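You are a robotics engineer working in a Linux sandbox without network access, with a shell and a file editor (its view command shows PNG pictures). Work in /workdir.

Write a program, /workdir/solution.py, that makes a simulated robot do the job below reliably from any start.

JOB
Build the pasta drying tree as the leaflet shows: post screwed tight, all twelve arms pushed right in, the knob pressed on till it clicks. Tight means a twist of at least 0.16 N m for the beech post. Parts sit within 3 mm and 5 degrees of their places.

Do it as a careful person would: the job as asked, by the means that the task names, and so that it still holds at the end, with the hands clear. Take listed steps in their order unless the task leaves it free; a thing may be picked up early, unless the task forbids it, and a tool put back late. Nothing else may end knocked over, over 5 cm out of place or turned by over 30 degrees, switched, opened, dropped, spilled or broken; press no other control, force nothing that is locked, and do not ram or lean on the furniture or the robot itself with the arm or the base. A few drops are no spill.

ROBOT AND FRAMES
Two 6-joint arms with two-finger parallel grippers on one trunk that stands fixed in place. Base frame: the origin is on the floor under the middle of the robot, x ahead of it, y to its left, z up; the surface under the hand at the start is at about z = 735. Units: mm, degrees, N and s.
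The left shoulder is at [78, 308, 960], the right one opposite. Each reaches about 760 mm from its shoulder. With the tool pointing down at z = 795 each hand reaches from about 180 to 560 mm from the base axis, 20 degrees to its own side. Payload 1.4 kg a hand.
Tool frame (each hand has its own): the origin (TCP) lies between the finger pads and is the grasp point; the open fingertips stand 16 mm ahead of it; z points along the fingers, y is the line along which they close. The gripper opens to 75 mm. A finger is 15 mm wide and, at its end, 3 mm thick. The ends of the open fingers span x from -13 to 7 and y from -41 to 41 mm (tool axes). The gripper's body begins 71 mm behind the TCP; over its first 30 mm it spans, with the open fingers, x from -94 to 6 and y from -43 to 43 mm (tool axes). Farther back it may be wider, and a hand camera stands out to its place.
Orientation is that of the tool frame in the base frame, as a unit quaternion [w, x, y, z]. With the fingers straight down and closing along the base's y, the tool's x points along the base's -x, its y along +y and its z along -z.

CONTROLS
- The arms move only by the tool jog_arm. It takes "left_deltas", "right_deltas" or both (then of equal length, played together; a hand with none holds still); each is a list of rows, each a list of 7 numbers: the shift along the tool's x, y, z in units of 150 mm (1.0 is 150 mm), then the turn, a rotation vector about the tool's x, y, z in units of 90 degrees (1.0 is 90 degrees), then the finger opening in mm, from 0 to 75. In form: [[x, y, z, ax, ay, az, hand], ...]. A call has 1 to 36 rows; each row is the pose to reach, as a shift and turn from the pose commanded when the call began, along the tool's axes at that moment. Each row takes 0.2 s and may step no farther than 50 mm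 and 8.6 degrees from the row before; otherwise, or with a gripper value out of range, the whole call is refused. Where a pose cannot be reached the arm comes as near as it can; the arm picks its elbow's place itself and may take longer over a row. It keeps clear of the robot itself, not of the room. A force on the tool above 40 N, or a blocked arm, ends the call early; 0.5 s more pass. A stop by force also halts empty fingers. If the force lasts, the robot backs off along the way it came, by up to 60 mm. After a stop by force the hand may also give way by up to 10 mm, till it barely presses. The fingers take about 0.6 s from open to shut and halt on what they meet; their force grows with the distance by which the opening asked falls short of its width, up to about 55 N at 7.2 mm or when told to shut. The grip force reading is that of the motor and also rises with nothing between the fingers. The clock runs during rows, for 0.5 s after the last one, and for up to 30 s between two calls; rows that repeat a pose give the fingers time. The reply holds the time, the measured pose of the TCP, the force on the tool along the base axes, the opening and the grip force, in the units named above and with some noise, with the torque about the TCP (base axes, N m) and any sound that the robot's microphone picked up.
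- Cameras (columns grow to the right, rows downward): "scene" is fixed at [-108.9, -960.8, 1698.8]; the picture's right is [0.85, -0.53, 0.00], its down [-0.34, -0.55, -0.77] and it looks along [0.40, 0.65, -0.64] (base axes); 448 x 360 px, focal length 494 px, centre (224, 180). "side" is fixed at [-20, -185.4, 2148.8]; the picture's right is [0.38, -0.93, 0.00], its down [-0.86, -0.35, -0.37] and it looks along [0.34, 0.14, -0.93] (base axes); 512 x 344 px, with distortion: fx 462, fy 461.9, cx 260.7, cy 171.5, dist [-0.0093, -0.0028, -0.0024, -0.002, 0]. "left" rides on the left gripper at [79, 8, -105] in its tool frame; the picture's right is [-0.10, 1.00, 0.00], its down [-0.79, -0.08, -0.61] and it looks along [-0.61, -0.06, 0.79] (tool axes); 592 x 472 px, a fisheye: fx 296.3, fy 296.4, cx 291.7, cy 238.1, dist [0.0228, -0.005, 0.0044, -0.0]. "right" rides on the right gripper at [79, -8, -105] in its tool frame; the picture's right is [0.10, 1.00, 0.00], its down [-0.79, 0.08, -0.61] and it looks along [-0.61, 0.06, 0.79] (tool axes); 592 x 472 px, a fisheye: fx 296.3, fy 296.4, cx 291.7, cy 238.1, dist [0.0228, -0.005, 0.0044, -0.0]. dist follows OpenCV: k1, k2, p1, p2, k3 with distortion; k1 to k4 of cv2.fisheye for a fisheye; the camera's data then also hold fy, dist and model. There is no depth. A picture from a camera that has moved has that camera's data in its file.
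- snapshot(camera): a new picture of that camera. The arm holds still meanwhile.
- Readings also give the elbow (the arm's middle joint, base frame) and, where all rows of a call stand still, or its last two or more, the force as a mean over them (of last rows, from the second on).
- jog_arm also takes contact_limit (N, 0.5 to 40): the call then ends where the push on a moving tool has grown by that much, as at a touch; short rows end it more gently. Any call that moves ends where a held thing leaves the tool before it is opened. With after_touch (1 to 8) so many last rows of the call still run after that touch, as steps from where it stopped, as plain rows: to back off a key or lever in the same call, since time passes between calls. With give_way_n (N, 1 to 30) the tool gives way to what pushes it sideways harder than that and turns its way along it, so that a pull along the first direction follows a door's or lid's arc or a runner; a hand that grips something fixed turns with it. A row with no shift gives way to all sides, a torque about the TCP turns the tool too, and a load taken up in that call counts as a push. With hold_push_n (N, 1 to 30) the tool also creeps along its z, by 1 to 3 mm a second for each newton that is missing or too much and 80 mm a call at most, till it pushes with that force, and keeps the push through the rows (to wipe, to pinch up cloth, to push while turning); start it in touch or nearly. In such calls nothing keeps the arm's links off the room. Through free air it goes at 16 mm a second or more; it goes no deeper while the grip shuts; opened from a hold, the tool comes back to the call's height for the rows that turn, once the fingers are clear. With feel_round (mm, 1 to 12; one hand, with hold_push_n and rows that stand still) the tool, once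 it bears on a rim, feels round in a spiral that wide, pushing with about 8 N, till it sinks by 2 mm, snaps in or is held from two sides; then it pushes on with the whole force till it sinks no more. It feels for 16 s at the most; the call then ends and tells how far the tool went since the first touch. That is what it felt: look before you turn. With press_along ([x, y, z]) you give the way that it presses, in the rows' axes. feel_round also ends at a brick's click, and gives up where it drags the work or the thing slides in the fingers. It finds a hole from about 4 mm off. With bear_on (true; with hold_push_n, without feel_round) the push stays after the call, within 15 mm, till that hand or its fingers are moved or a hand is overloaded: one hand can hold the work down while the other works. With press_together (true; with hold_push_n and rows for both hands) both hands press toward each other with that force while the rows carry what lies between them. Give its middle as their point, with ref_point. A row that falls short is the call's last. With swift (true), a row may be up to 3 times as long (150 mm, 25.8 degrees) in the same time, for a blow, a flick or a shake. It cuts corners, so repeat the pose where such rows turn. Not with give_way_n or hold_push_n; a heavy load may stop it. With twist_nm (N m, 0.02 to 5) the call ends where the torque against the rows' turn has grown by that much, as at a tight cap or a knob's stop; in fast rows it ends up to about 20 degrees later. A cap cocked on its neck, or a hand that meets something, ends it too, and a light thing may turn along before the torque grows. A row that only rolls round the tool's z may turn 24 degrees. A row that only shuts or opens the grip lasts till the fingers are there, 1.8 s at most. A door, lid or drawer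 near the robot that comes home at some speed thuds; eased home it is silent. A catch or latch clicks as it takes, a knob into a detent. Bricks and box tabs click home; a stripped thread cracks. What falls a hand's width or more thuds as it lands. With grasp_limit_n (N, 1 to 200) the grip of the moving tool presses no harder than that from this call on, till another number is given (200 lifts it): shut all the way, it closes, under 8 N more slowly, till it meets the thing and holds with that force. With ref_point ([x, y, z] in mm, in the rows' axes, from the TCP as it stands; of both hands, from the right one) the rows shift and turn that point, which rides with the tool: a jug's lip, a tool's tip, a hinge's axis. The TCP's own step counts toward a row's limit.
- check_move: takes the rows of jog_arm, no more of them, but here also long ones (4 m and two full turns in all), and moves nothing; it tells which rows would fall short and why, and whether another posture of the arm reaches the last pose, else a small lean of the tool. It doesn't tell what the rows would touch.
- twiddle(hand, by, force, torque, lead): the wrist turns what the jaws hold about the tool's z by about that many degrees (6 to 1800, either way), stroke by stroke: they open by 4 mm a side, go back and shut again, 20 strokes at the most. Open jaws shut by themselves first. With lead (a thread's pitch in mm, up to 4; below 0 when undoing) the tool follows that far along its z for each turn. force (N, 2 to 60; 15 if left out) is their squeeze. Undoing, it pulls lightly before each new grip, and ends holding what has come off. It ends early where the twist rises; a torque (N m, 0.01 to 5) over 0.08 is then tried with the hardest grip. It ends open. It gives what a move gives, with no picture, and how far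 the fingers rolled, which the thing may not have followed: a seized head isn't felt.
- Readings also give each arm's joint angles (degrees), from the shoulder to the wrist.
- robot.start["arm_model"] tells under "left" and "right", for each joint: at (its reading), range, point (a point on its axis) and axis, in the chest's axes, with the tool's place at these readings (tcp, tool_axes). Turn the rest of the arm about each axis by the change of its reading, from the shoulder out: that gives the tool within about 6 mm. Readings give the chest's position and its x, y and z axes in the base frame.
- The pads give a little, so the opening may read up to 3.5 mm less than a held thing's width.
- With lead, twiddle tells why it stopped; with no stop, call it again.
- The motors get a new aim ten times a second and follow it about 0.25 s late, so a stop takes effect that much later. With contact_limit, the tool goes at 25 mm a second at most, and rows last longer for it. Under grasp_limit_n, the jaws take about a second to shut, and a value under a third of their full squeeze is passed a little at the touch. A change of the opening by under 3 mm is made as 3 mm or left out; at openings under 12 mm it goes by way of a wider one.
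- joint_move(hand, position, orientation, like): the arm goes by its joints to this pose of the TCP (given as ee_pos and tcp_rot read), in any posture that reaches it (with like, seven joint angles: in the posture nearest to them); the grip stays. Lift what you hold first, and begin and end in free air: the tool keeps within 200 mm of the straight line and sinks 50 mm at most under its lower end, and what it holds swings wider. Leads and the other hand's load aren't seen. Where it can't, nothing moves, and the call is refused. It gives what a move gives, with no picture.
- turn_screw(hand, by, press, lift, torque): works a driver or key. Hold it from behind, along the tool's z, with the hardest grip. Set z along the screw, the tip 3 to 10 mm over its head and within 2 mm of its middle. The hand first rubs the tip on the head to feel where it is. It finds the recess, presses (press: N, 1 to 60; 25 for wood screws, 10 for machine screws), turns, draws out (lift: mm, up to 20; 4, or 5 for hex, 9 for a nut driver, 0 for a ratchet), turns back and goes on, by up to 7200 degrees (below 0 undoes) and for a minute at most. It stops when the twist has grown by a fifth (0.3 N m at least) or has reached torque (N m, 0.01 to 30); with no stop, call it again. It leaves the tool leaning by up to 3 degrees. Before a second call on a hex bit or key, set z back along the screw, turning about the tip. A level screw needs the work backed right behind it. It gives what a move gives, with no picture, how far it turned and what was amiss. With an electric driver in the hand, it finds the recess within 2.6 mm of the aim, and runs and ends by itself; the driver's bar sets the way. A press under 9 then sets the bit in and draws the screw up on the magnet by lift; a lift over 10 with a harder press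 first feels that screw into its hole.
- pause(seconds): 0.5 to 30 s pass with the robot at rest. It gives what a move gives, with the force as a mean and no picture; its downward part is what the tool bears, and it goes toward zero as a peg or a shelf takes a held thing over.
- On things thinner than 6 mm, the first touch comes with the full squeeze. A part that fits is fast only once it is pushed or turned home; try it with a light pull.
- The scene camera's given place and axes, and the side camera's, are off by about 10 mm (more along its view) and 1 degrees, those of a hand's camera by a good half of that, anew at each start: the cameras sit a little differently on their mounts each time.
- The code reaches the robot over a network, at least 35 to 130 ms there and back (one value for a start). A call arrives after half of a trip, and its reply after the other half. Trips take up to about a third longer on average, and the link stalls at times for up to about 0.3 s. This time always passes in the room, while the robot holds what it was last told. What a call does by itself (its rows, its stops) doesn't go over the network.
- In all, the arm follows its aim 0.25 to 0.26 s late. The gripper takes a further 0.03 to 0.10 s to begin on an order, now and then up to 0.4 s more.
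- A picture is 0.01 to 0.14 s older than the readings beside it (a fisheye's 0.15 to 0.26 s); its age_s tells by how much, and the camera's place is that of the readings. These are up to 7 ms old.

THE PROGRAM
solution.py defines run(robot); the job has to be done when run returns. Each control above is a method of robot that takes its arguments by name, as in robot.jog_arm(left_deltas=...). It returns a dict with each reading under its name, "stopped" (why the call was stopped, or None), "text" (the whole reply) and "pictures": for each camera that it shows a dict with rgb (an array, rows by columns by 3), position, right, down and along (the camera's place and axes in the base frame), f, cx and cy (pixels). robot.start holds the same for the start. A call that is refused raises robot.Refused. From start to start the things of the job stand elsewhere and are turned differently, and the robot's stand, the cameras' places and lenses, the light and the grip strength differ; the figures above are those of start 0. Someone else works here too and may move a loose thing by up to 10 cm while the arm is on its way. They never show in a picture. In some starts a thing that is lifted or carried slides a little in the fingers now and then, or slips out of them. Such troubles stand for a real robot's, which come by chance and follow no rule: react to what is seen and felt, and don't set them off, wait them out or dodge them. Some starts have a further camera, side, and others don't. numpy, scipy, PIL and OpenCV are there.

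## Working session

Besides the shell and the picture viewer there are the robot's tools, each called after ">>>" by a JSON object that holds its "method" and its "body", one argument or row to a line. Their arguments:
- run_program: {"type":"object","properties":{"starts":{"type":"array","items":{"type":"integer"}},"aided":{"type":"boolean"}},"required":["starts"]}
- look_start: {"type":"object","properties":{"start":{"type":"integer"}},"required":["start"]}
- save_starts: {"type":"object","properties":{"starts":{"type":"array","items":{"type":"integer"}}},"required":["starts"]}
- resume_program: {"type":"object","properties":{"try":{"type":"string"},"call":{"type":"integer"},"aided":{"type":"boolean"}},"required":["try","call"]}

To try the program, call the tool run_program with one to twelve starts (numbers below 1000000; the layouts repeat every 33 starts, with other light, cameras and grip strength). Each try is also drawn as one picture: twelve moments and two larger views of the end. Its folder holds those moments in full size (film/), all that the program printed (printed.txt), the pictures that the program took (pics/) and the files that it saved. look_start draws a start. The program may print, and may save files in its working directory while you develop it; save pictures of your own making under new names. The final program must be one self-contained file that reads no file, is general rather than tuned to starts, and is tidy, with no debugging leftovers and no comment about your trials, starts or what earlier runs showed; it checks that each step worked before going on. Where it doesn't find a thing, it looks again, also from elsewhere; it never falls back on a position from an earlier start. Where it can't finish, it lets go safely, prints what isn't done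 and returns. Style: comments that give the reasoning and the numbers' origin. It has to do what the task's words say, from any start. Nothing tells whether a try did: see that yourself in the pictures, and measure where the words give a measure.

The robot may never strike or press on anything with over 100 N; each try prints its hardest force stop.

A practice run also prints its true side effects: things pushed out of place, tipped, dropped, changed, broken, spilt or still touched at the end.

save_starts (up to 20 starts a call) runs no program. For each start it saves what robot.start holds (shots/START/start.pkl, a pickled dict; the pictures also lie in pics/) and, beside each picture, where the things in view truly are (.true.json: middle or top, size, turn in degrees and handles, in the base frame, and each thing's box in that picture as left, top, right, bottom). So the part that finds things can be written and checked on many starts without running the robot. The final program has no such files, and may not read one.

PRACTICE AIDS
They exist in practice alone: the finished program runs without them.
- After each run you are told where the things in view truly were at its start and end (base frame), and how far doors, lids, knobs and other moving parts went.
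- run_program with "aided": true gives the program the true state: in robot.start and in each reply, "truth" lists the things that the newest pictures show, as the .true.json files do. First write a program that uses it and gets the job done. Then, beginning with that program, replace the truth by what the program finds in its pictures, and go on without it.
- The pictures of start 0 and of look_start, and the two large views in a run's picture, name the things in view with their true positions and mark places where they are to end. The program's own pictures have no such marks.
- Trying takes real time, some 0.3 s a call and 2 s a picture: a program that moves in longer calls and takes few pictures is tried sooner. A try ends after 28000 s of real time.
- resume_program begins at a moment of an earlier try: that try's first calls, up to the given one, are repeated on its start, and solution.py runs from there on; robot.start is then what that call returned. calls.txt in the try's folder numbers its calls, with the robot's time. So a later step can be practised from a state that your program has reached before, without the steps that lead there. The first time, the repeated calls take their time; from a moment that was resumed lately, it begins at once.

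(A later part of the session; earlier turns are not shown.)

```bash
cd /workdir && cat > src/p2_vision.py <<'E'


# ---------------------------------------------------------------- shapes

Solid = namedtuple("Solid", "colour a b r")     # a cylinder from a to b, or a ball where a == b


def upright(colour, low, high, r):
    return Solid(colour, low * Z, high * Z, r)


def hole_frame(level, half):
    """In the post's frame: origin on the post's axis, z out of the hole, x up the post."""
    return along(heading(HOLE_TURN * level + 180 * half), HOLE_Z[level] * Z)


FOOT = [upright("marble", 0, FOOT_H, FOOT_R)]
POST = [upright("wood", 0, POST_H, POST_R), upright("wood", POST_H, POST_H + SPIGOT_H, SPIGOT_R)]
DOWEL = [upright("wood", 0, DOWEL_L, DOWEL_R)]
KNOB = [upright("red", 0, COLLAR_H, COLLAR_R), upright("red", BALL_Z, BALL_Z, BALL_R)]
RACK = [Solid("wood", np.array([-DOWEL_L / 2, y, 0]), np.array([DOWEL_L / 2, y, 0]), DOWEL_R)
        for y in RACK_PITCH * (np.arange(6) - 2.5)]

# Outline of the open +y finger in the tool frame, as the hand camera sees it: inner edge, outer edge.
FINGER_EDGES = (
    np.array([[3.5, 37.4, 16.8], [-5.8, 37.5, 17.0], [-11.1, 37.6, 11.4], [-19.0, 37.6, 2.3],
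              [-37.0, 38.8, -18.0], [-55.8, 40.1, -38.8]]),
    np.array([[5.5, 40.6, 14.3], [5.5, 41.8, 7.2], [5.5, 43.2, -1.0], [5.8, 44.8, -10.5],
              [6.0, 47.2, -17.0], [6.3, 52.9, -31.4], [6.5, 58.0, -44.3]]))
FINGER_TIP = np.array([5.6, 38.8, 16.5])

# Points of an outline: where they are, the way the outline runs, the way off the thing, its colour.
Outline = namedtuple("Outline", "points tangents normals colours")
COLOURS = ("wood", "marble", "red", "dark")


def stretch(colour, points, tangents, normals, keep=slice(None)):
    full = [np.broadcast_to(v, points.shape)[keep] for v in (points, tangents, normals)]
    return Outline(*full, np.full(len(full[0]), COLOURS.index(colour)))


def solid_outline(solid, eye):
    """The outline of a solid seen from eye, with a point about every 4 pixels."""
    colour, a, b, r = solid
    step = to_segment(eye, a, b) / 75
    turn = np.linspace(0, 360, int(np.clip(2 * np.pi * r / step, 14, 90)), endpoint=False)
    length, sight = norm(b - a), eye - a
    if length == 0:
        ring = heading(turn) @ along(sight)[:3, :3].T
        k = r / norm(sight)
        normals = k * unit(sight) + np.sqrt(1 - k * k) * ring
        return [stretch(colour, a + r * normals, np.cross(ring, sight), normals)]
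    axis, found = (b - a) / length, []
    ring = heading(turn) @ along(axis)[:3, :3].T
    for end, outward in ((a, -axis), (b, axis)):
        sight = unit(eye - end - r * ring)
        face, side = sight @ outward, dot(sight, ring)
        on_outline = (face * side < 0) & (abs(side) > 0.25 * np.sqrt(1 - face ** 2))
        found.append(stretch(colour, end + r * ring, np.cross(axis, ring), ring + outward, on_outline))
    across = eye - a - axis * dot(eye - a, axis)
    k = r / norm(across)
    if k < 0.9:
        run = np.linspace(2, length - 2, int(np.clip(length / step, 2, 30)))[:, None] * axis
        for side in (1, -1):
            normal = k * unit(across) + side * np.sqrt(1 - k * k) * np.cross(axis, unit(across))
            found.append(stretch(colour, a + run + r * normal, axis, normal))
    return found


def hole_outline(hole, eye):
    """The mouth of a hole in the post's round side, where it faces the eye."""
    up, side, out = hole_frame(*hole)[:3, :3].T
    c, s = heading(np.arange(0, 360, 22.5))[:, :2].T[..., None]
    facing = DOWEL_R * s * side + np.sqrt(POST_R ** 2 - (DOWEL_R * s) ** 2) * out
    points = HOLE_Z[hole[0]] * Z + DOWEL_R * c * up + facing
    return stretch("wood", points, c * side - s * up, -c * up - s * side,
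                   dot(unit(facing), unit(eye - points)) > 0.4)


def finger_outline():
    found = []
    for mirror in ([1, 1, 1], [1, -1, 1]):
        for edge, way in zip(FINGER_EDGES, (-Y, Y)):
            run = np.diff(edge * mirror, axis=0)
            found += [stretch("dark", edge[:-1] * mirror + t * run, run, way * mirror)
                      for t in (0.17, 0.5, 0.83)]
        found.append(stretch("dark", np.tile(FINGER_TIP * mirror, (3, 1)), Y, X + Z))
    return found


def hidden(eye, points, solids, grow):
    """Which points lie behind or inside one of the solids, grown by so many mm."""
    if not solids:
        return np.zeros(len(points), bool)
    a, b, r = (np.array([s[i] for s in solids]) for i in (1, 2, 3))
    axis, length, start, ray = unit(b - a), norm(b - a), eye - a, points - eye
    start_along, ray_along = dot(start, axis), ray @ axis.T + 1e-9
    A = dot(ray, ray)[:, None] - ray_along ** 2 + 1e-9
    B = ray @ start.T - ray_along * start_along
    root = B * B - A * (dot(start, start) - start_along ** 2 - (r + grow) ** 2)
    half = np.sqrt(np.maximum(root, 0))
    ends = np.where(length > 0, grow, 1.0)
    t0, t1 = (-ends - start_along) / ray_along, (length + ends - start_along) / ray_along
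    enter = np.maximum(np.maximum((-B - half) / A, np.minimum(t0, t1)), 0)
    leave = np.minimum(np.minimum((-B + half) / A, np.maximum(t0, t1)), 1)
    return (leave > enter).any(1)


class Thing:
    """A rigid part. Its pose is in the base frame, or in the tool frame of the arm that holds it."""

    def __init__(self, name, solids, slot=None):
        self.name, self.solids, self.slot = name, list(solids), slot
        self.pose, self.holder, self.holes = None, None, []

    def world(self):
        return self.holder.tool() @ self.pose if self.holder else self.pose

    def solids_at(self, pose):
        return [Solid(s.colour, carry(pose, s.a), carry(pose, s.b), s.r) for s in self.solids]

    def outline(self, pose, eye, others=()):
        """The visible outline in the base frame; without solids the thing is the open fingers."""
        local = carry(inv(pose), eye)
        found = [part for s in self.solids for part in solid_outline(s, local)]
        found += [hole_outline(hole, local) for hole in self.holes]
        points, tangents, normals, colours = map(np.concatenate, zip(*(found or finger_outline())))
        keep = ~hidden(local, points, self.solids, -0.4)
        points = carry(pose, points)
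        keep &= ~hidden(eye, points, others, 0.5)
        R = pose[:3, :3].T
        return Outline(points[keep], unit(tangents[keep]) @ R, unit(normals[keep]) @ R, colours[keep])


# ---------------------------------------------------------------- pictures

def sample(image, uv):
    uv = np.asarray(uv, np.float32)
    if uv.size == 0:
        return np.zeros(uv.shape[:-1] + image.shape[2:], np.float32)
    values = cv2.remap(image, uv.reshape(len(uv), -1, 2), None, cv2.INTER_LINEAR)
    return values.reshape(uv.shape[:-1] + image.shape[2:])


class View:
    """One picture of a hand camera, with maps of how much each pixel looks like each material."""

    def __init__(self, arm, picture):
        self.arm, self.rgb = arm, np.asarray(picture["rgb"], np.float32)
        self.focal = np.array([picture["f"], picture["fy"]])
        self.centre, self.dist = np.array([picture["cx"], picture["cy"]]), picture["dist"]
        axes = np.column_stack([picture[k] for k in ("right", "down", "along")])
        self.q = joints_for(arm.side, frame(axes, picture["position"]) @ inv(arm.mount))
        self.classify()

    def classify(self):
        """Colours are taken relative to the table's green, which cancels cast and exposure."""
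        r, g, b = cv2.split(np.log(cv2.GaussianBlur(self.rgb, (0, 0), 0.6) + 4))
        red, blue = r - g, b - g
        if self.arm.green is None:
            table = ((red + blue < -0.28) & (red < -0.04) & (blue < 0)) & (g > 3.5)
            self.arm.green = np.median([red[table], blue[table], g[table]], axis=1)
        red, blue = red - self.arm.green[0], blue - self.arm.green[1]
        self.table = (ramp(abs(red + 0.02), 0.15, 0.11) * ramp(abs(blue), 0.13, 0.09)).astype(np.float32)
        sure = (abs(red) < 0.05) & (abs(blue) < 0.04)
        light = g - (np.median(g[sure]) if sure.mean() > 0.03 else self.arm.green[2])
        # Against the green, (red, blue) is (0.23, 0.13) for anything grey, (0.45, -0.15) for beech,
        # beyond (0.55, -0.2) and darker for the racks, and (1.3, 0) for the knob.
        grey = ramp(red - blue, 0.36, 0.26) * ramp(red + blue, 0.14, 0.24)
        wood = (ramp(red - blue, 0.3, 0.42) * ramp(red, 0.16, 0.26) * ramp(red, 0.85, 0.72)
                * ramp(light - 2.5 * (red - 0.5), -0.35, -0.1))
        self.maps = np.dstack([wood, grey * ramp(light, -0.25, 0.1), ramp(red + 0.5 * blue, 0.62, 0.8),
                               ramp(light, -0.1, -0.5)]).astype(np.float32)
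        self.soft = cv2.GaussianBlur(self.maps, (0, 0), 2)
        self.light = light.astype(np.float32)
        # Left out: the black grippers, and the picture's border and dark corners.
        rows, columns = np.indices(g.shape)
        blind = (grey > 0.3) & (light < -0.3) | (light < -1.6)
        blind = cv2.morphologyEx(blind.astype(np.uint8), cv2.MORPH_OPEN, np.ones((5, 5)))
        blind |= np.hypot(columns - self.centre[0], rows - self.centre[1]) > 1.08 * self.focal[0]
        self.clear = 1 - cv2.dilate(blind, np.ones((5, 5)), borderValue=1).astype(np.float32)

    def camera(self):
        return self.arm.camera(self.q)

    def project(self, camera, points):
        """Pixels of points in the base frame, by OpenCV's fisheye model."""
        local = (points - place(camera)) @ camera[:3, :3]
        off = norm(local[..., :2]) + 1e-9
        t = np.minimum(np.arctan2(off, local[..., 2]), 1.5)
        bent = t * np.polyval(list(self.dist[::-1]) + [1], t * t)
        return self.centre + self.focal * local[..., :2] * (bent / off)[..., None]

    def trace(self, camera, outline):
        """An outline's pixels, and its normals in the picture."""
        uv = self.project(camera, outline.points)
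        run = unit(self.project(camera, outline.points + 0.1 * outline.tangents) - uv)
        normals = run[:, ::-1] * [1, -1]
        off = self.project(camera, outline.points + 0.1 * outline.normals) - uv
        return uv, normals * np.sign(dot(off, normals))[:, None]

    def share(self, maps, uv, colours):
        """How much each pixel is of its point's colour; uv has one row for each point."""
        return sample(maps, uv)[np.arange(len(uv)), ..., colours]

    def edges(self, uv, normals, colours, reach):
        """How far along each normal the colour ends, to a fraction of a pixel, and whether it does."""
        steps = np.arange(-reach - 3, reach + 3.1, 0.5)
        line = uv[:, None] + steps[:, None] * normals[:, None]
        profile = cv2.GaussianBlur(sample(self.rgb, line), (7, 1), 1.2)
        slope = norm(profile[:, 2:] - profile[:, :-2])
        inside, light = self.share(self.maps, line, colours), sample(self.light, line)
        before, peak, after = slope[:, 3:-5], slope[:, 4:-4], slope[:, 5:-3]
        drop = (light[:, :-10] - light[:, 10:]) * np.where(colours == COLOURS.index("dark"), -1, 1)[:, None]
        ends = (inside[:, :-10] > 0.4) & ((inside[:, 10:] < 0.4) | (drop > 0.35))
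        score = peak * (ends & (peak >= before) & (peak >= after) & (peak > 5))
        best = (score * np.exp(-0.5 * (steps[5:-5] / reach) ** 2)).argmax(1)
        a, b, c, found = (v[np.arange(len(uv)), best] for v in (before, peak, after, score))
        return steps[5:-5][best] + 0.25 * (a - c) / np.minimum(a - 2 * b + c, -1e-6), found > 0

    def likeness(self, thing, pose):
        """Summed over the outline: the thing's colour just inside, less that just outside."""
        camera = self.camera()
        outline = thing.outline(pose, place(camera))
        uv, normals = self.trace(camera, outline)
        inner, outer = (self.share(self.soft, uv + k * normals, outline.colours) for k in (-2.5, 2.5))
        return (sample(self.clear, uv) * (inner - outer - 0.2)).sum()


# ---------------------------------------------------------------- estimation

# An arm's errors. Means and spreads are those found by fitting this model to pictures of the racks.
OFFSET, WANDER, SAG, BASE, MOUNT, BIAS = (slice(a, b) for a, b in
                                          ((0, 6), (6, 12), (12, 16), (16, 22), (22, 28), (28, 29)))
ERRORS = 29
WANDER_SPREAD = np.array([0.12, 0.08, 0.1, 0.15, 0.2, 0.2])
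WANDER_RANGE = 40.0                             # joint travel over which the wander is forgotten
ERROR_MEAN = np.r_[np.zeros(12), 0.02, 0.08, 0.35, 0.7, -3, 0, -1, 0, -1.2, np.zeros(8)]
ERROR_SPREAD = np.r_[0.5, 1.2, 1.5, 2.5, 1.8, 3.5,          # joint offsets
                     WANDER_SPREAD,                         # what changes from posture to posture
                     0.03, 0.06, 0.25, 0.4,                 # sag of joints 2 to 5 per N m
                     2.5, 2.5, 2.5, 0.3, 0.4, 0.3,          # the shoulder's shift and tilt
                     3.3, 3.3, 7.0, 0.35, 0.35, 0.35,       # the camera's on its mount
                     0.3]                                   # pixels by which blur moves an edge
PICTURE_SPREAD = np.array([0.15, 0.15, 0.15, 0.05, 0.05, 0.05, 0.12])   # anew with each picture
EDGE_SPREAD, EDGE_COUNT = 0.35, 40              # pixels; neighbours err alike, so few count in full


def lever(axes, points, centre):
    """Twists at centre (one a column) for a degree about each axis through its point."""
    return np.vstack([np.cross(axes, centre - points).T * RAD, axes.T])


def mover(pose, centre):
    """Twists at centre for shifts along, and turns about, the axes of a pose."""
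    axes = pose[:3, :3]
    return np.hstack([np.vstack([axes, np.zeros((3, 3))]), lever(axes.T, place(pose), centre)])


class Arm:
    """One arm: what it reads, what it was told, and where it truly is."""

    def __init__(self, name, slot):
        self.name, self.slot, self.side = name, slot, 1 if name == "left" else -1
        # The camera's nominal place on the tool, from the task text.
        mirror = np.array([1, self.side, 1])
        self.mount = along([-0.609, -0.0596, 0.791] * mirror, [79.1, 7.8, -104.5] * mirror,
                           [-0.0973, 0.9953, 0] * mirror * self.side)
        self.error, self.green, self.seen_at = ERROR_MEAN.copy(), None, np.zeros(6)
        self.q = self.told = self.force = None
        self.width = self.grip = 75.0

    def memory(self, q):
        return np.exp(-norm(q - self.seen_at) / WANDER_RANGE)

    def bend(self, q):
        """True joint angles less the read ones."""
        sag = np.r_[0, self.error[SAG], 0] * weight_torques(*chain(self.side, q))
        return self.error[OFFSET] + self.memory(q) * self.error[WANDER] + sag

    def base(self):
        shift, tilt = self.error[BASE].reshape(2, 3)
        return shifted(swung(frame(), SHOULDER * [1, self.side, 1], tilt), shift)

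    def tool(self, q=None):
        q = self.q if q is None else q
        return self.base() @ chain(self.side, q + self.bend(q))[0]

    def camera(self, q=None):
        return self.tool(q) @ self.mount @ nudged(frame(), self.error[MOUNT])

    def reading_for(self, T):
        """The joint readings at which the tool truly is at T."""
        q = joints_for(self.side, inv(self.base()) @ T)
        return q - self.bend(q - self.bend(q))

    def rough_reading_for(self, T):
        """The same for many poses at once, without the sag."""
        return joints_for(self.side, inv(self.base()) @ T) - self.error[OFFSET]

    def influence(self, q, centre):
        """The tool's twist at centre for a unit of each error."""
        tool, points, axes = chain(self.side, q + self.bend(q))
        joints = lever(axes @ self.base()[:3, :3].T, carry(self.base(), points), centre)
        S = np.zeros((6, ERRORS))
        S[:, OFFSET] = S[:, WANDER] = joints
        S[:, SAG] = (joints * weight_torques(tool, points, axes))[:, 1:5]
        S[:, BASE] = mover(frame(p=SHOULDER * [1, self.side, 1]), centre)
        return S


class Tracker:
    """The Kalman filter over the arms' errors and the things' poses."""

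    def __init__(self):
        self.arms = [Arm("left", 0), Arm("right", ERRORS)]
        self.things = []
        self.P = np.diag(np.tile(ERROR_SPREAD, 2) ** 2)
        self.random = np.random.default_rng(0)

    def add(self, name, solids):
        thing = Thing(name, solids, len(self.P))
        self.things.append(thing)
        self.P = np.pad(self.P, (0, 6))
        return thing

    def put(self, thing, pose, spread, holder=None):
        """Gives a thing a new pose; spread is that of its shifts and turns in the base frame."""
        rows = slice(thing.slot, thing.slot + 6)
        self.P[rows] = self.P[:, rows] = 0
        thing.pose, thing.holder = (inv(holder.tool()) @ pose if holder else pose), holder
        self.loosen(thing, spread)

    def loosen(self, thing, spread, axes=np.eye(3)):
        """Allows for the thing having moved by about so much, along and about these axes."""
        if thing.holder:
            axes = thing.holder.tool()[:3, :3].T @ axes
        M = np.kron(np.eye(2), axes) * spread
        self.P[thing.slot:thing.slot + 6, thing.slot:thing.slot + 6] += M @ M.T

    def solids(self, without=()):
        return [s for t in self.things if t.pose is not None and t not in without
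                for s in t.solids_at(t.world())]

    def drift(self, arm, q):
        """What a picture told about the wander fades as the joints move on."""
        kept = 0.97 * arm.memory(q)
        rows = arm.slot + np.arange(ERRORS)[WANDER]
        arm.error[WANDER] *= kept
        self.P[rows] *= kept
        self.P[:, rows] *= kept
        self.P[rows, rows] += (1 - kept ** 2) * WANDER_SPREAD ** 2
        arm.seen_at = q

    def influence(self, view, thing, centre):
        """How the states move a thing against the camera (six rows) and its edges (the seventh)."""
        arm, S = view.arm, np.zeros((7, len(self.P)))
        own = S[:, arm.slot:arm.slot + ERRORS]
        own[:6] -= arm.influence(view.q, centre)
        own[:6, MOUNT] -= mover(view.camera(), centre)
        own[6, BIAS] = thing.slot is not None
        axes = np.eye(3)
        if thing.holder:
            q = view.q if thing.holder is arm else thing.holder.q
            S[:6, thing.holder.slot:thing.holder.slot + ERRORS] += thing.holder.influence(q, centre)
            axes = thing.holder.tool(q)[:3, :3]
        if thing.slot is not None:
            S[:6, thing.slot:thing.slot + 6] = np.kron(np.eye(2), axes)
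        return S

    @staticmethod
    def pixel_moves(view, camera, points, centre):
        """How each point's pixel moves with a twist at centre: points x 2 x 6."""
        uv = view.project(camera, points)
        by_shift = np.stack([view.project(camera, points + 0.1 * e) - uv for e in (X, Y, Z)], -1) / 0.1
        return np.concatenate([by_shift, np.cross((points - centre)[:, None], by_shift) * RAD], -1)

    def search(self, view, camera, outline, centre, C):
        """Among twists drawn from the covariance C, the one that lays the outline best on its colour."""
        uv, normals = view.trace(camera, outline)
        J = self.pixel_moves(view, camera, outline.points, centre)
        root, best = np.linalg.cholesky(C), np.zeros(6)
        pixels = np.sqrt(np.median(((J @ root) ** 2).sum((1, 2))))
        scale = 1.4
        while scale * pixels > 1.5:
            draws = best + scale * self.random.normal(size=(500, 6)) * (np.arange(500) > 0)[:, None]
            moved = uv[:, None] + np.swapaxes(J @ root @ draws.T, 1, 2)
            inner, outer = (view.share(view.soft, moved + k * normals[:, None], outline.colours)
                            for k in (-3, 3))
            best = draws[((inner - outer).mean(0) - 0.004 * dot(draws, draws)).argmax()]
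            scale *= 0.45
        return root @ best

    def see(self, view, thing, least=0.5):
        """Fits a thing's outline to a picture and learns from it if at least that share fits.

        Returns the share that fits, or None where too little of the thing is in view.
        """
        arm, camera = view.arm, view.camera()
        pose = arm.tool(view.q) @ thing.pose if thing.holder is arm else thing.world()
        centre, eye = place(pose), place(camera)
        others = self.solids(without=[thing]) if thing.solids else []
        S = self.influence(view, thing, centre)
        C = S @ self.P @ S.T + np.diag(PICTURE_SPREAD ** 2)
        bias = arm.error[BIAS][0] if thing.solids else 0
        change = np.zeros(7)
        for reach in (None, 4, 3, 2, 2):
            outline = thing.outline(nudged(pose, change), eye, others)
            uv, normals = view.trace(camera, outline)
            shown = sample(view.clear, uv - (2 if thing.solids else -5) * normals) > 0.9
            if thing.solids:
                shown &= sample(view.clear, uv + normals) > 0.9
            if shown.sum() < 14:
                return None
            outline, uv, normals = Outline(*(v[shown] for v in outline)), uv[shown], normals[shown]
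            if reach is None:
                change[:6] = self.search(view, camera, outline, centre, C[:6, :6])
                continue
            offsets, found = view.edges(uv, normals, outline.colours, reach)
            moves = self.pixel_moves(view, camera, outline.points, centre + change[:3])
            J = np.c_[np.einsum("ni,nij->nj", normals, moves), np.ones(len(uv))]
            wanted = offsets - bias + J[:, :6] @ change[:6]
            for tolerance in (reach / 2, reach / 4, reach / 4):
                weights = found / (1 + ((wanted - J @ change) / tolerance) ** 2)
                weights *= min(1, EDGE_COUNT / (found.sum() + 1)) / EDGE_SPREAD ** 2
                H = J.T @ (J * weights[:, None])
                damp = np.linalg.inv(np.eye(7) + H @ C)
                pull = damp @ J.T @ (weights * wanted)
                change = C @ pull
        fits = found & (abs(wanted - J @ change) < 1)
        blended = (view.share(view.maps, uv + 2.5 * normals, outline.colours) > 0.4) & ~found
        blended &= view.share(view.maps, uv - 2.5 * normals, outline.colours) > 0.4
        share = fits.sum() / max(14, len(uv) - 0.7 * blended.sum())
        dbg_see(view, thing, uv, fits, share, change, pull @ change, wanted - J @ change)  #D
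        if pull @ change > 60:                  # a fit that far out is something else
            return 0.0
        if share >= least and fits.sum() >= 10:
            K = self.P @ S.T
            self.P -= K @ damp @ H @ K.T
            self.P = (self.P + self.P.T) / 2
            self.correct(K @ pull)
        return share

    def correct(self, change):
        for arm in self.arms:
            arm.error += change[arm.slot:arm.slot + ERRORS]
        for thing in self.things:
            if thing.pose is not None:
                thing.pose = nudged(thing.pose, change[thing.slot:thing.slot + 6])

    def see_fingers(self, view):
        """The open fingers show how the camera sits on its mount."""
        fingers = Thing("fingers", [])
        fingers.pose, fingers.holder = frame(), view.arm
        return self.see(view, fingers)


# ---------------------------------------------------------------- finding things

CELL = 3.0                                      # the maps from above cover what the arms can reach
GRID = np.stack(np.meshgrid(np.arange(120, 780, CELL), np.arange(-690, 690, CELL), [0.0],
                            indexing="ij"), -1)[:, :, 0]


def from_above(views, height):
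    """Maps of the colours, and of bare table, on the level plane at this height; and what was seen."""
    total, weight = 0, 1e-3
    for view in views:
        camera = view.camera()
        uv = view.project(camera, GRID + height * Z)
        slant = unit(place(camera) - GRID - height * Z)[..., 2]
        w = sample(view.clear, uv) * np.maximum(slant, 0) ** 2
        total = total + w[..., None] * np.dstack([sample(view.maps, uv), sample(view.table, uv)])
        weight = weight + w
    maps = (total / weight[..., None]).astype(np.float32)
    return dict(zip(COLOURS + ("table",), np.moveaxis(maps, -1, 0)), seen=np.float32(weight > 0.05))


def patch(radius):
    """Offsets of the cells of a square patch."""
    steps = CELL * np.arange(-round(radius / CELL), round(radius / CELL) + 1)
    return np.stack(np.meshgrid(steps, steps, [0.0], indexing="ij"), -1)[:, :, 0]


def mean_over(image, mask):
    return cv2.filter2D(np.float32(image), -1, np.float32(mask / mask.sum()),
                        borderType=cv2.BORDER_CONSTANT)


def ring(inner, outer):
    return (norm(patch(outer)) >= inner) & (norm(patch(outer)) <= outer)


def peak(score):
    at = np.unravel_index(score.argmax(), score.shape)
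    return score[at], GRID[at]


def find_bars(image, length, radius, offsets=(0,)):
    """Best match of parallel bars with nothing beside them: its score, middle and azimuth."""
    cells, best = patch(np.hypot(length / 2, max(offsets)) + 2 * radius + 8), (-1,)
    for angle in np.arange(-90, 90, 4):
        lengthwise, across, _ = np.moveaxis(cells @ spin(2, angle), -1, 0)
        off = abs(across[..., None] - np.array(offsets)).min(-1)
        bars = (abs(lengthwise) < length / 2) & (off < radius)
        beside = (abs(lengthwise) < length / 2 + 14) & (off < radius + 14) & ~bars
        kernel = np.float32(bars / bars.sum() - beside / beside.sum())
        score, at = peak(cv2.filter2D(image, -1, kernel, borderType=cv2.BORDER_CONSTANT))
        best = max(best, (score, at, angle), key=lambda found: found[0])
    return best


def covered(solids, margin):
    """The cells under these solids."""
    return np.any([np.zeros(GRID.shape[:2], bool)] + [
        to_segment(GRID, s.a * [1, 1, 0], s.b * [1, 1, 0]) < s.r + margin for s in solids], 0)


def guess_rack(views, side):
    """The rack on one side, from the single picture that shows it best; and that picture."""
    found = []
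    for view in views:
        wood = from_above([view], TABLE + RACK_H)["wood"] * (side * GRID[..., 1] > -30)
        found.append(find_bars(wood, DOWEL_L, DOWEL_R, [s.a[1] for s in RACK]) + (view,))
    score, at, angle, view = max(found, key=lambda f: f[0])
    dbg("rack", side, [round(f[0], 2) for f in found], at, angle)  #D
    return (frame(spin(2, angle), at + (TABLE + RACK_H) * Z) if score > 0.3 else None), view


def guess_foot(views):
    """A white disc with little white round it, which tells it from the leaflet and the floor."""
    maps = from_above(views, TABLE + FOOT_H)
    around = ring(FOOT_R + 12, FOOT_R + 30)
    score, at = peak(mean_over(maps["marble"], ring(0, FOOT_R)) - mean_over(maps["marble"], around)
                     + 0.3 * mean_over(maps["table"], around))
    dbg("foot", score, at)  #D
    return [frame(p=at + TABLE * Z)] if score > 0.55 else []


def guess_knob(views):
    """Red on bare table (the leaflet has red on white); it stands or lies any way round."""
    maps = from_above(views, TABLE + BALL_R)
    score, at = peak(mean_over(maps["red"], ring(0, BALL_R))
                     * ramp(mean_over(maps["table"], ring(28, 46)), 0.1, 0.4))
    dbg("knob", score, at)  #D
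    if score < 0.3:
        return []
    cells = maps["red"] * (norm(GRID - at) < 35)
    at = (GRID * cells[..., None]).sum((0, 1)) / cells.sum() + TABLE * Z
    sink = (BALL_R - COLLAR_R) / BALL_Z
    ways = [unit(heading(a) + sink * Z) for a in range(0, 360, 20)]
    return ([frame(p=at + step) for step in 2 * patch(3).reshape(-1, 3)]
            + [along(way, at + COLLAR_R * Z - 22 * way * [1, 1, 0]) for way in ways])


def guess_post(views, known):
    """A thick bar of beech that lies (at times propped up at one end), or stands on its holder."""
    guesses, free = [], ~covered(known, 4)
    score, at, angle = find_bars(from_above(views, TABLE + POST_R + 4)["wood"] * free, POST_H, POST_R)
    dbg("post lying", score, at, angle)  #D
    if score > 0.3:
        for rise in (0, -0.045, 0.045, -0.09, 0.09):
            way = unit(heading(angle) + rise * Z)
            guesses.append(along(way, at + (TABLE + POST_R + abs(rise) * POST_H / 2) * Z - way * POST_H / 2))
    slices = [from_above(views, TABLE + h) for h in (40, 100, 160, 220)]
    score, at = peak(np.mean([mean_over(s["wood"], ring(0, POST_R - 4)) for s in slices], 0) * free)
    dbg("post standing", score, at)  #D
    if score > 0.4:
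        guesses.append(frame(p=at + (TABLE + 12) * Z))
    return guesses


def turned_to_holes(views, pose, holes, may_flip):
    """The post's pose turned about its axis, or end for end, to put the holes on the dark spots."""
    flip = frame(spin(0, 180), POST_H * Z)
    poses = np.array([pose @ end @ frame(spin(2, angle), slide * Z) for end in (frame(), flip)[:1 + may_flip]
                      for slide in (0, -4, 4) for angle in range(0, 360, 4)])
    ways = np.array([hole_frame(*hole)[:3, 2] for hole in holes])
    mouths = POST_R * ways + HOLE_Z[[level for level, _ in holes]][:, None] * Z
    score = 0
    for view in views:
        camera = view.camera()
        below, middle, above = (view.project(camera, carry(poses, mouths + dz * Z)) for dz in (-11, 0, 11))
        facing = dot(ways @ np.swapaxes(poses[:, :3, :3], 1, 2), unit(place(camera) - carry(poses, mouths)))
        darker = np.minimum(sample(view.light, below), sample(view.light, above)) - sample(view.light, middle)
        wood = np.minimum(sample(view.maps, below), sample(view.maps, above))[..., 0]
        score = score + (ramp(facing, 0.3, 0.6) * wood * (np.clip(darker, 0, 0.6) - 0.1)).sum(1)
    dbg("holes", score.max(), score.reshape(-1, 270).max(1))  #D
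    return poses[score.argmax()], score.max()
E
cat > src/dev_head.py <<'E'

# ---- development only ----
DBG = dict(file=None, n=0, draw=None)
np.set_printoptions(precision=2, suppress=True, linewidth=220, legacy='1.25')
def dbg(*a):
    if DBG['file']: print(f"[{DBG['n']}]", *[round(float(x), 2) if isinstance(x, (float, np.floating)) else x for x in a], file=DBG['file'], flush=True)
def dbg_see(view, thing, uv, fits, share, change, maha, res):
    dbg(f'  see {view.arm.name[0]} {thing.name} n={len(uv)} share={share:.2f} m={maha:.0f} res={np.median(abs(res[fits])) if fits.any() else 0:.2f}', change)
    if DBG['draw']: DBG['draw'](view, thing, uv, fits)
E
cat > t_survey.py <<'E'
import sys,json,glob,time
for f in ('p1_base','dev_head','p2_vision'): exec(compile(open(f'src/{f}.py').read(),f,'exec'))
from PIL import Image
from cal0 import truth
def pic(f):
    d=json.load(open(f[:-4]+'.json')); d['rgb']=np.array(Image.open(f).convert('RGB')); return d
LEVEL=lambda s,t:np.array([s,s,0.2,0.1,0.1,t])
def survey(d):
    tr=Tracker(); V=[View(tr.arms['right' in f],pic(f)) for f in sorted(glob.glob(d+'/pics/*.png'))[4:12]]
    for v in V: v.arm.q=v.q; tr.drift(v.arm,v.q); tr.see_fingers(v)
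    racks=[]
    for arm in tr.arms:
        own=[v for v in V if v.arm is arm]; pose,best=guess_rack(own,arm.side); r=tr.add('rack',RACK); racks.append(r)
        tr.put(r,pose,LEVEL(4,2)); tr.drift(arm,best.q)
        S=tr.influence(best,r,place(pose))[:6]; S[:,r.slot:r.slot+6]=0; F=np.eye(len(tr.P)); F[r.slot:r.slot+6]-=S*np.array([1,1,0,0,0,1])[:,None]; tr.P=F@tr.P@F.T
        for v in sorted(own,key=lambda v:norm(v.q-best.q)): tr.drift(arm,v.q); tr.see(v,r)
    def allv(ths):
        for v in V:
            tr.drift(v.arm,v.q)
            for t in ths: tr.see(v,t)
    def best(t,g):
        sc=[sum(v.likeness(t,p) for v in V) for p in g]; dbg(t.name,np.array(sc).round()); return g[int(np.argmax(sc))]
    foot=tr.add('foot',FOOT); tr.put(foot,best(foot,guess_foot(V)),LEVEL(8,1)); allv(racks+[foot])
    post=tr.add('post',POST[:1]); tr.put(post,best(post,guess_post(V,tr.solids())),[6,6,5,2,2,2]); allv([post])
    holes=[(k,h) for k in range(6) for h in (0,1)]
    p,sc=turned_to_holes(V,post.pose,holes,post.pose[2,2]<0.5); post.holes=holes; post.solids=POST; tr.put(post,p,[3,3,3,1,1,1]); tr.loosen(post,[0,0,2,0,0,3],p[:3,:3])
    knob=tr.add('knob',KNOB); tr.put(knob,best(knob,guess_knob(V)),[4,4,1,3,3,10]); allv(racks+[foot,post,knob])
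    return tr,V
if __name__=='__main__':
  for s in sys.argv[1:]:
    DBG['file']=open(f'v/dbg{s}.txt','w'); draws={}
    DBG['draw']=lambda v,t,uv,fits:draws.__setitem__((id(v),t.name,t.slot),(uv,fits))
    t0=time.time(); tr,V=survey(glob.glob(f'runs/007_start{s}')[0]); T={t['name']:t for t in truth(int(s))}; th={t.name:t for t in tr.things}
    dw=np.array([t['centre'] for t in truth(int(s)) if t['name']=='dowel arm']); dw=dw[np.argsort(-dw[:,1])]
    print(s,round(time.time()-t0,1),'racks',place(tr.things[0].pose)-dw[:6].mean(0),place(tr.things[1].pose)-dw[6:].mean(0),'foot',(place(th['foot'].pose)-T['marble foot']['centre'])[:2],'post',carry(th['post'].pose,125*Z)-T['beech post']['centre'],round(between(th['post'].pose[:3,2],Z)),T['beech post']['tilt'],'knob',carry(th['knob'].pose,22.5*Z)-T['red top knob']['centre'],round(between(th['knob'].pose[:3,2],Z)))
    tiles=[]
    for v in V:
        im=cv2.resize(v.rgb.astype(np.uint8)[:400],None,fx=2,fy=2)
        for k,(uv,fits) in draws.items():
            if k[0]==id(v):
                for q,f in zip(uv,fits): cv2.circle(im,tuple((q*2+.5).round().astype(int)),1,(0,60,255) if f else (255,0,255),-1)
        tiles.append(im); Image.fromarray(im).save(f'v/s{s}_{len(tiles)}.png')
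    m=[np.dstack([v.maps[...,0]+v.maps[...,2]+v.maps[...,1],v.maps[...,0]*.7+v.table*.4+v.maps[...,1],v.maps[...,1]+.5*(1-v.clear)]).clip(0,1)*255 for v in V]
    Image.fromarray(cv2.resize(np.vstack([np.hstack(m[:4]),np.hstack(m[4:])]).astype(np.uint8),None,fx=.66,fy=.66,interpolation=cv2.INTER_AREA)).save(f'v/c{s}.png')
E
python3 t_survey.py 1; cut -c1-150 v/dbg1.txt | head -90
```

```text
1 5.2 racks [-5.91  8.49  0.02] [9.69 6.67 0.1 ] foot [3.24 7.71] post [-1.09  3.4  -3.39] 85 85 knob [ 4.71  4.07 -2.16] 88
[0]   see l fingers n=71 share=0.98 m=1 res=0.11 [ 1.45  2.03 -2.23  0.    0.03 -0.26  0.02]
[0]   see r fingers n=68 share=0.99 m=6 res=0.07 [-2.29 -3.4  -6.04  0.08 -0.12 -0.44  0.04]
[0]   see l fingers n=71 share=0.98 m=0 res=0.09 [-0.03 -0.01  0.02  0.03 -0.05  0.02 -0.02]
[0]   see r fingers n=67 share=1.00 m=0 res=0.08 [ 0.   -0.04 -0.13  0.02 -0.02  0.05 -0.01]
[0]   see l fingers n=71 share=0.98 m=0 res=0.11 [-0.06  0.02  0.06 -0.01 -0.02  0.02 -0.  ]
[0]   see r fingers n=69 share=0.93 m=1 res=0.09 [ 0.01  0.06  0.08  0.01 -0.07 -0.12  0.01]
[0]   see l fingers n=71 share=0.98 m=0 res=0.10 [-0.02  0.03 -0.01 -0.    0.01  0.04  0.  ]
[0]   see r fingers n=70 share=0.97 m=0 res=0.10 [ 0.02  0.01 -0.03 -0.04  0.    0.02  0.03]
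[0] rack 1 [0.61, 0.67, 0.67, 0.67] [576. 285.   0.] -2
[0]   see l rack n=370 share=0.99 m=4 res=0.13 [-7.11 -2.35 15.91 -1.17 -2.44  0.42 -0.1 ]
[0]   see l rack n=330 share=0.95 m=5 res=0.19 [-3.31  4.93  2.11 -0.02 -0.24 -0.22 -0.03]
[0]   see l rack n=387 share=0.98 m=2 res=0.14 [-1.19  1.96 -0.01  0.35  0.04  0.06 -0.04]
[0]   see l rack n=383 share=0.99 m=4 res=0.19 [-0.46 -0.01  1.05 -0.3  -0.15 -0.2  -0.03]
[0] rack -1 [0.67, 0.71, 0.64, 0.74] [ 519. -315.    0.] -6
[0]   see r rack n=378 share=0.98 m=10 res=0.17 [  7.56   4.83 -17.46   2.88   5.31   0.86  -0.17]
[0]   see r rack n=338 share=0.95 m=9 res=0.19 [  1.46 -12.05   6.14  -0.91  -0.49  -0.28   0.01]
[0]   see r rack n=341 share=0.98 m=5 res=0.11 [ 3.86  0.76  5.22 -0.5  -0.48 -0.32  0.06]
[0]   see r rack n=383 share=0.96 m=5 res=0.21 [ 0.82 -0.01  2.1  -0.24 -0.11 -0.19 -0.02]
[0] foot 1.06 [573. -27.   0.]
[0] foot [44.]
[0]   see l rack n=331 share=0.95 m=0 res=0.17 [-0.17  0.46 -0.12  0.07  0.09 -0.07  0.02]
[0]   see l rack n=211 share=0.97 m=18 res=0.23 [-26.13   2.95  -1.85   0.06  -0.19  -0.84  -0.13]
[0]   see l foot n=50 share=0.90 m=4 res=0.10 [-2.33  9.28 -0.45  0.07  0.06  0.14 -0.17]
[0]   see r rack n=236 share=0.99 m=18 res=0.19 [14.94 -5.83 -0.14 -0.16 -0.48 -0.9  -0.31]
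[0]   see r rack n=340 share=0.96 m=12 res=0.18 [-2.87  3.01 -2.54  0.21  0.3   0.23  0.06]
[0]   see r foot n=42 share=0.93 m=6 res=0.14 [-0.32  1.12 -0.13 -0.15  0.05  0.01 -0.19]
[0]   see l rack n=387 share=0.98 m=0 res=0.15 [-0.48 -0.45 -0.25  0.03  0.05  0.01  0.03]
[0]   see r rack n=383 share=0.97 m=2 res=0.21 [ 0.25 -0.11  1.03 -0.12 -0.01 -0.02  0.06]
[0]   see r foot n=19 share=1.00 m=1 res=0.11 [-0.12  0.34  0.16  0.01  0.   -0.01 -0.04]
[0]   see l rack n=368 share=0.99 m=5 res=0.16 [-0.59 -3.79 -0.09 -0.21  0.02 -0.02  0.08]
[0]   see l rack n=164 share=0.93 m=10 res=0.23 [-1.28 -0.04  3.04 -0.29 -0.13 -0.15 -0.3 ]
[0]   see l foot n=59 share=0.95 m=2 res=0.16 [-0.17 -0.08 -0.24  0.08  0.06 -0.01 -0.13]
[0]   see r rack n=179 share=0.97 m=5 res=0.23 [ 2.32 -0.4   2.5   0.15 -0.26  0.02 -0.24]
[0]   see r rack n=341 share=0.98 m=5 res=0.12 [-1.78 -0.39 -1.31  0.09  0.2  -0.06  0.14]
[0]   see r foot n=60 share=0.95 m=2 res=0.14 [ 0.02  0.07 -0.18 -0.06  0.05  0.01 -0.14]
[0]   see l rack n=383 share=0.99 m=2 res=0.20 [-0.67  0.94  0.01  0.03  0.01 -0.1   0.07]
[0]   see l rack n=220 share=0.85 m=9 res=0.28 [ 0.88 -0.29  3.06 -0.27 -0.17  0.1  -0.17]
[0]   see l foot n=49 share=0.96 m=4 res=0.15 [ 0.08 -0.07 -0.07  0.1  -0.06 -0.   -0.21]
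[0]   see r rack n=188 share=0.84 m=3 res=0.17 [ 1.13  1.57  3.32  0.21 -0.23  0.01 -0.16]
[0]   see r rack n=378 share=0.97 m=5 res=0.22 [-1.21  1.01 -0.97  0.09  0.15 -0.01  0.06]
[0]   see r foot n=54 share=0.96 m=4 res=0.17 [-0.24  0.1  -0.13 -0.06  0.01  0.   -0.2 ]
[0] post lying 0.62 [390.  96.   0.] -42
[0] post standing 0.62 [312. 162.   0.]
[0] post [112. 147.  82. 144.  52. -19.]
[0]   see l post n=80 share=0.94 m=8 res=0.12 [ 0.63  5.81  6.83  1.63  1.89 -1.48  0.21]
[0]   see r post n=74 share=0.92 m=3 res=0.13 [ 0.68 -0.4  -0.68 -0.05 -0.03 -0.1   0.23]
[0]   see l post n=76 share=0.96 m=9 res=0.12 [-2.14 -2.71  0.26 -0.07  0.28 -0.12  0.29]
[0]   see r post n=76 share=0.93 m=6 res=0.20 [-0.08 -0.08 -0.35 -0.08 -0.14  0.11  0.3 ]
[0]   see l post n=64 share=0.97 m=4 res=0.13 [-1.48  0.32 -0.41  0.09  0.16 -0.21  0.21]
[0]   see r post n=36 share=0.90 m=6 res=0.13 [-1.4   2.57  3.17  0.32 -0.06  0.17  0.23]
[0] holes 8.87 [1.56 8.87]
[0] knob 0.98 [423. -96.   0.]
[0] knob [ 7. 20. 25. 18. 25. 27. 15. 13.  7.  4. -3. -3.  7. 22. 40. 47. 40. 26.  9.  1. -1.  9. 23. 42. 55. 42. 18.]
[0]   see l rack n=329 share=0.95 m=1 res=0.18 [-0.08  1.45  0.14  0.18  0.04 -0.05  0.07]
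[0]   see l rack n=211 share=0.97 m=4 res=0.24 [ 1.68  0.25  0.2  -0.07 -0.12  0.06 -0.1 ]
[0]   see l foot n=44 share=1.00 m=3 res=0.11 [ 0.37 -0.01 -0.    0.04 -0.01  0.   -0.18]
[0]   see l post n=158 share=0.96 m=1 res=0.17 [-0.08  0.15  0.1   0.04 -0.77 -0.06  0.13]
[0]   see l knob n=24 share=0.87 m=0 res=0.06 [-0.66  1.42 -0.02  0.05  0.05  2.79  0.04]
[0]   see r rack n=234 share=0.99 m=4 res=0.18 [ 2.89 -1.75 -0.27 -0.08 -0.21 -0.1  -0.2 ]
[0]   see r rack n=340 share=0.96 m=4 res=0.19 [-1.71  0.03 -1.15  0.1   0.2  -0.1   0.09]
[0]   see r foot n=42 share=0.93 m=2 res=0.11 [ 0.1   0.07  0.02 -0.06  0.01  0.   -0.14]
[0]   see r post n=152 share=0.87 m=3 res=0.13 [-0.75  0.47  0.49  0.16  0.18 -0.01  0.2 ]
[0]   see r knob n=28 share=0.95 m=4 res=0.16 [ 0.9  -2.17 -1.7   0.31  0.06  0.63  0.07]
[0]   see l rack n=387 share=0.98 m=0 res=0.15 [ 0.03 -0.22  0.04  0.04  0.01 -0.03  0.04]
[0]   see r rack n=383 share=0.97 m=1 res=0.19 [ 0.06 -0.44  0.5  -0.12  0.01 -0.    0.05]
[0]   see r foot n=19 share=1.00 m=0 res=0.08 [-0.34  0.05 -0.23 -0.03  0.02  0.05 -0.04]
[0]   see l rack n=368 share=0.99 m=3 res=0.18 [-0.48 -2.29  0.1  -0.14  0.02 -0.04  0.08]
[0]   see l rack n=165 share=0.93 m=7 res=0.23 [ 0.24  0.05  1.23 -0.12 -0.06 -0.01 -0.29]
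[0]   see l foot n=53 share=1.00 m=2 res=0.14 [-0.14 -0.02 -0.17  0.06  0.02 -0.02 -0.11]
[0]   see l post n=147 share=0.96 m=2 res=0.24 [-0.38  0.22 -0.25  0.14 -0.01 -0.03  0.07]
[0]   see l knob n=24 share=0.88 m=2 res=0.14 [-0.09  0.29 -0.35 -0.29 -0.15 -0.4   0.05]
[0]   see r rack n=179 share=0.97 m=4 res=0.23 [ 1.31 -0.28  0.88  0.02 -0.18  0.05 -0.22]
[0]   see r rack n=341 share=0.98 m=3 res=0.12 [-1.3  -0.09 -1.06  0.07  0.16 -0.08  0.12]
[0]   see r foot n=60 share=0.95 m=2 res=0.14 [ 0.05  0.01 -0.11 -0.04  0.03  0.01 -0.14]
[0]   see r post n=148 share=0.95 m=5 res=0.18 [-0.28 -0.26  0.19  0.03 -0.02  0.08  0.22]
[0]   see r knob n=35 share=0.91 m=2 res=0.11 [-0.02 -0.24  0.16  0.49  0.42 -0.06  0.05]
[0]   see l rack n=384 share=0.99 m=1 res=0.20 [-0.6   0.82  0.03  0.03  0.03 -0.06  0.06]
[0]   see l rack n=220 share=0.84 m=5 res=0.26 [ 0.96 -0.11  1.84 -0.16 -0.08  0.1  -0.17]
[0]   see l foot n=47 share=1.00 m=4 res=0.16 [ 0.09 -0.04 -0.02  0.08 -0.04 -0.01 -0.23]
[0]   see l post n=128 share=0.91 m=2 res=0.17 [-0.04 -0.05 -0.22  0.06  0.03  0.01  0.15]
[0]   see l knob n=25 share=0.90 m=1 res=0.13 [-0.03  0.13 -0.27 -0.19 -0.13 -0.17  0.02]
[0]   see r rack n=186 share=0.84 m=3 res=0.18 [ 0.75  0.79  1.77  0.1  -0.14  0.01 -0.17]
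[0]   see r rack n=378 share=0.97 m=3 res=0.21 [-0.97  0.66 -0.8   0.08  0.13 -0.02  0.04]
[0]   see r foot n=54 share=0.96 m=4 res=0.18 [-0.23  0.08 -0.15 -0.05  0.01  0.01 -0.22]
[0]   see r post n=55 share=0.93 m=5 res=0.16 [ 0.19  0.2   0.07 -0.03  0.01 -0.01  0.26]
[0]   see r knob n=17 share=0.94 m=0 res=0.21 [-0.16  0.03  0.07 -0.11 -0.   -0.01 -0.04]
```

```bash
cd /workdir && python3 t_survey.py 3 5 8 9 10 14 15 22 28 29 32 2>&1 | tail -20; for s in 3 5 8 9 10 14 15 22 28 29 32; do echo "$s $(grep -v '  see' v/dbg$s.txt | grep -v 'knob \[\|foot \[' | cut -c5- | sed 's/\[[-0-9. ]* 0\.\]//' | tr '\n' ';' | cut -c1-260) low: $(grep '  see' v/dbg$s.txt | awk '{split($6,a,"=");split($7,b,"="); if(a[2]<0.6||b[2]>30) printf "%s %s %s %s|",$3,$4,$6,$7}')"; done
```

```text
3 5.4 racks [ 9.94 -4.89  0.08] [ 0.64 -5.49  0.2 ] foot [ 6.03 -6.41] post [ 5.75 -3.21 -2.42] 89 90 knob [ 3.45 -3.32 -2.73] 87
5 5.1 racks [-3.39  0.77  0.34] [-1.3  -1.31  0.33] foot [-1.65 -0.29] post [-4.37 -0.54 -2.67] 1 0 knob [-2.88 -0.99 -1.97] 1
8 5.1 racks [-10.83   5.17  -0.16] [ 1.99 -2.73 -0.32] foot [-3.78  1.94] post [-6.79  3.16 -2.52] 90 90 knob [-0.35 -0.78 -3.01] 87
9 5.1 racks [-3.79 -3.97 -0.06] [-6.01 -6.17 -0.02] foot [-3.24 -5.34] post [-4.16 -3.91 -1.76] 90 90 knob [-5.26 -4.89 -2.54] 88
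10 5.2 racks [ 0.6   2.36 -0.05] [ 0.97 -0.05  0.12] foot [1.93 1.43] post [ 1.18  1.7  -2.54] 90 90 knob [ 0.05  0.39 -2.27] 88
14 5.1 racks [ 4.42 -2.54  0.1 ] [-0.49 -3.05  0.04] foot [ 3.72 -3.78] post [ 2.86 -0.81 -2.27] 90 90 knob [ 1.7  -1.76 -2.51] 88
15 5.5 racks [ 0.44 -3.59 -0.05] [-2.67 -5.19  0.04] foot [-0.14 -4.64] post [-0.5  -3.56 -2.3 ] 90 90 knob [-1.01 -5.08 -0.42] 87
22 5.1 racks [-12.88   4.27   0.34] [-9.3   0.87  0.17] foot [-10.67   2.62] post [-11.25   1.39  -3.43] 85 85 knob [-10.5    1.35  -1.72] 87
28 5.2 racks [ 1.89 -3.75  0.02] [-2.85 -6.8   0.08] foot [ 0.43 -6.7 ] post [-0.48 -4.92 -1.7 ] 90 90 knob [-1.72 -5.15 -1.49] 88
29 5.1 racks [1.73 0.44 0.04] [ 0.61 -1.35  0.01] foot [ 1.77 -0.67] post [ 1.86  0.37 -1.05] 93 93 knob [ 1.37 -0.12 -2.11] 87
32 5.2 racks [-6.01  2.52 -0.05] [-2.47 -0.26  0.02] foot [-3.32  1.17] post [-5.25  2.06 -0.78] 92 92 knob [-3.48  1.3  -2.24] 87
3 rack 1 [0.74, 0.76, 0.72, 0.84]  -26;rack -1 [0.78, 0.72, 0.21, 0.74]  -6;foot 1.19 ;post lying 0.6  6;post standing 0.47 ;post [176.  96.  95.  52.  21. -49.];holes 7.33 [7.33 3.24];knob 0.98 ; low: 
5 rack 1 [0.7, 0.67, 0.55, 0.77]  -14;rack -1 [0.79, 0.69, 0.35, 0.77]  18;foot 1.1 ;post lying 0.27  -42;post standing 0.97 ;post [17.];holes 3.15 [3.15];knob 0.94 ; low: l foot share=0.43 m=7|
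8 rack 1 [0.8, 0.68, 0.23, 0.5]  2;rack -1 [0.81, 0.59, 0.47, 0.74]  18;foot 1.28 ;post lying 0.76  -50;post standing 0.56 ;post [159. 130. 127.  93.  83. -65.];holes 7.2 [2.71 7.2 ];knob 0.97 ; low: r foot share=0.53 m=54|r foot share=0.27 m=40|r foot share=0.56 m=21|r foot share=0.42 m=17|r post share=0.81 m=41|
9 rack 1 [0.77, 0.76, 0.63, 0.77]  10;rack -1 [0.79, 0.82, 0.54, 0.79]  -14;foot 1.2 ;post lying 0.6  -46;post standing 0.64 ;post [194. 153. 144.  93.  83. -37.];holes 9.73 [9.73 1.47];knob 0.98 ; low: l foot share=0.55 m=0|
10 rack 1 [0.56, 0.6, 0.48, 0.58]  -6;rack -1 [0.62, 0.52, 0.8, 0.58]  6;foot 1.23 ;post lying 0.69  -86;post standing 0.65 ;post [186. 151. 184. 108. 109. -46.];holes 9.49 [9.49 4.99];knob 0.99 ; low: 
14 rack 1 [0.8, 0.76, 0.43, 0.81]  -6;rack -1 [0.76, 0.66, 0.15, 0.74]  -14;foot 1.27 ;post lying 0.73  -82;post standing 0.52 ;post [137. 113. 102.  76.  61. -49.];holes 6.38 [0.65 6.38];knob 0.99 ; low: r post share=0.99 m=31|
15 rack 1 [0.79, 0.79, 0.69, 0.83]  6;rack -1 [0.78, 0.8, 0.59, 0.81]  -30;foot 1.24 ;post lying 0.58  30;post standing 0.38 ;post [ 87. 150. 181. 136. 148.];holes 10.55 [10.55  3.57];knob 0.99 ; low: 
22 rack 1 [0.55, 0.72, 0.65, 0.64]  18;rack -1 [0.8, 0.78, 0.54, 0.76]  10;foot 1.26 ;post lying 0.78  82;post standing 0.64 ;post [115. 117. 136. 104. 144. -27.];holes 6.85 [6.85 2.36];knob 0.98 ; low: 
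28 rack 1 [0.85, 0.64, 0.4, 0.8]  -26;rack -1 [0.84, 0.84, 0.16, 0.72]  14;foot 1.19 ;post lying 0.64  34;post standing 0.51 ;post [149. 114.  67.  79.  17. -56.];holes 9.6 [9.6  4.56];knob 0.99 ; low: 
29 rack 1 [0.7, 0.77, 0.79, 0.75]  6;rack -1 [0.52, 0.65, 0.37, 0.65]  -30;foot 1.25 ;post lying 0.6  -10;post standing 0.57 ;post [116. 147.  91. 122.  60. -67.];holes 9.21 [9.21 0.14];knob 0.97 ; low: r post share=0.46 m=8|r post share=0.50 m=7|
32 rack 1 [0.64, 0.79, 0.67, 0.77]  6;rack -1 [0.8, 0.83, 0.67, 0.8]  -26;foot 1.2 ;post lying 0.54  -18;post standing 0.51 ;post [158. 157. 116.  91.  72. -84.];holes 8.38 [8.38 2.14];knob 0.98 ; low: 
```

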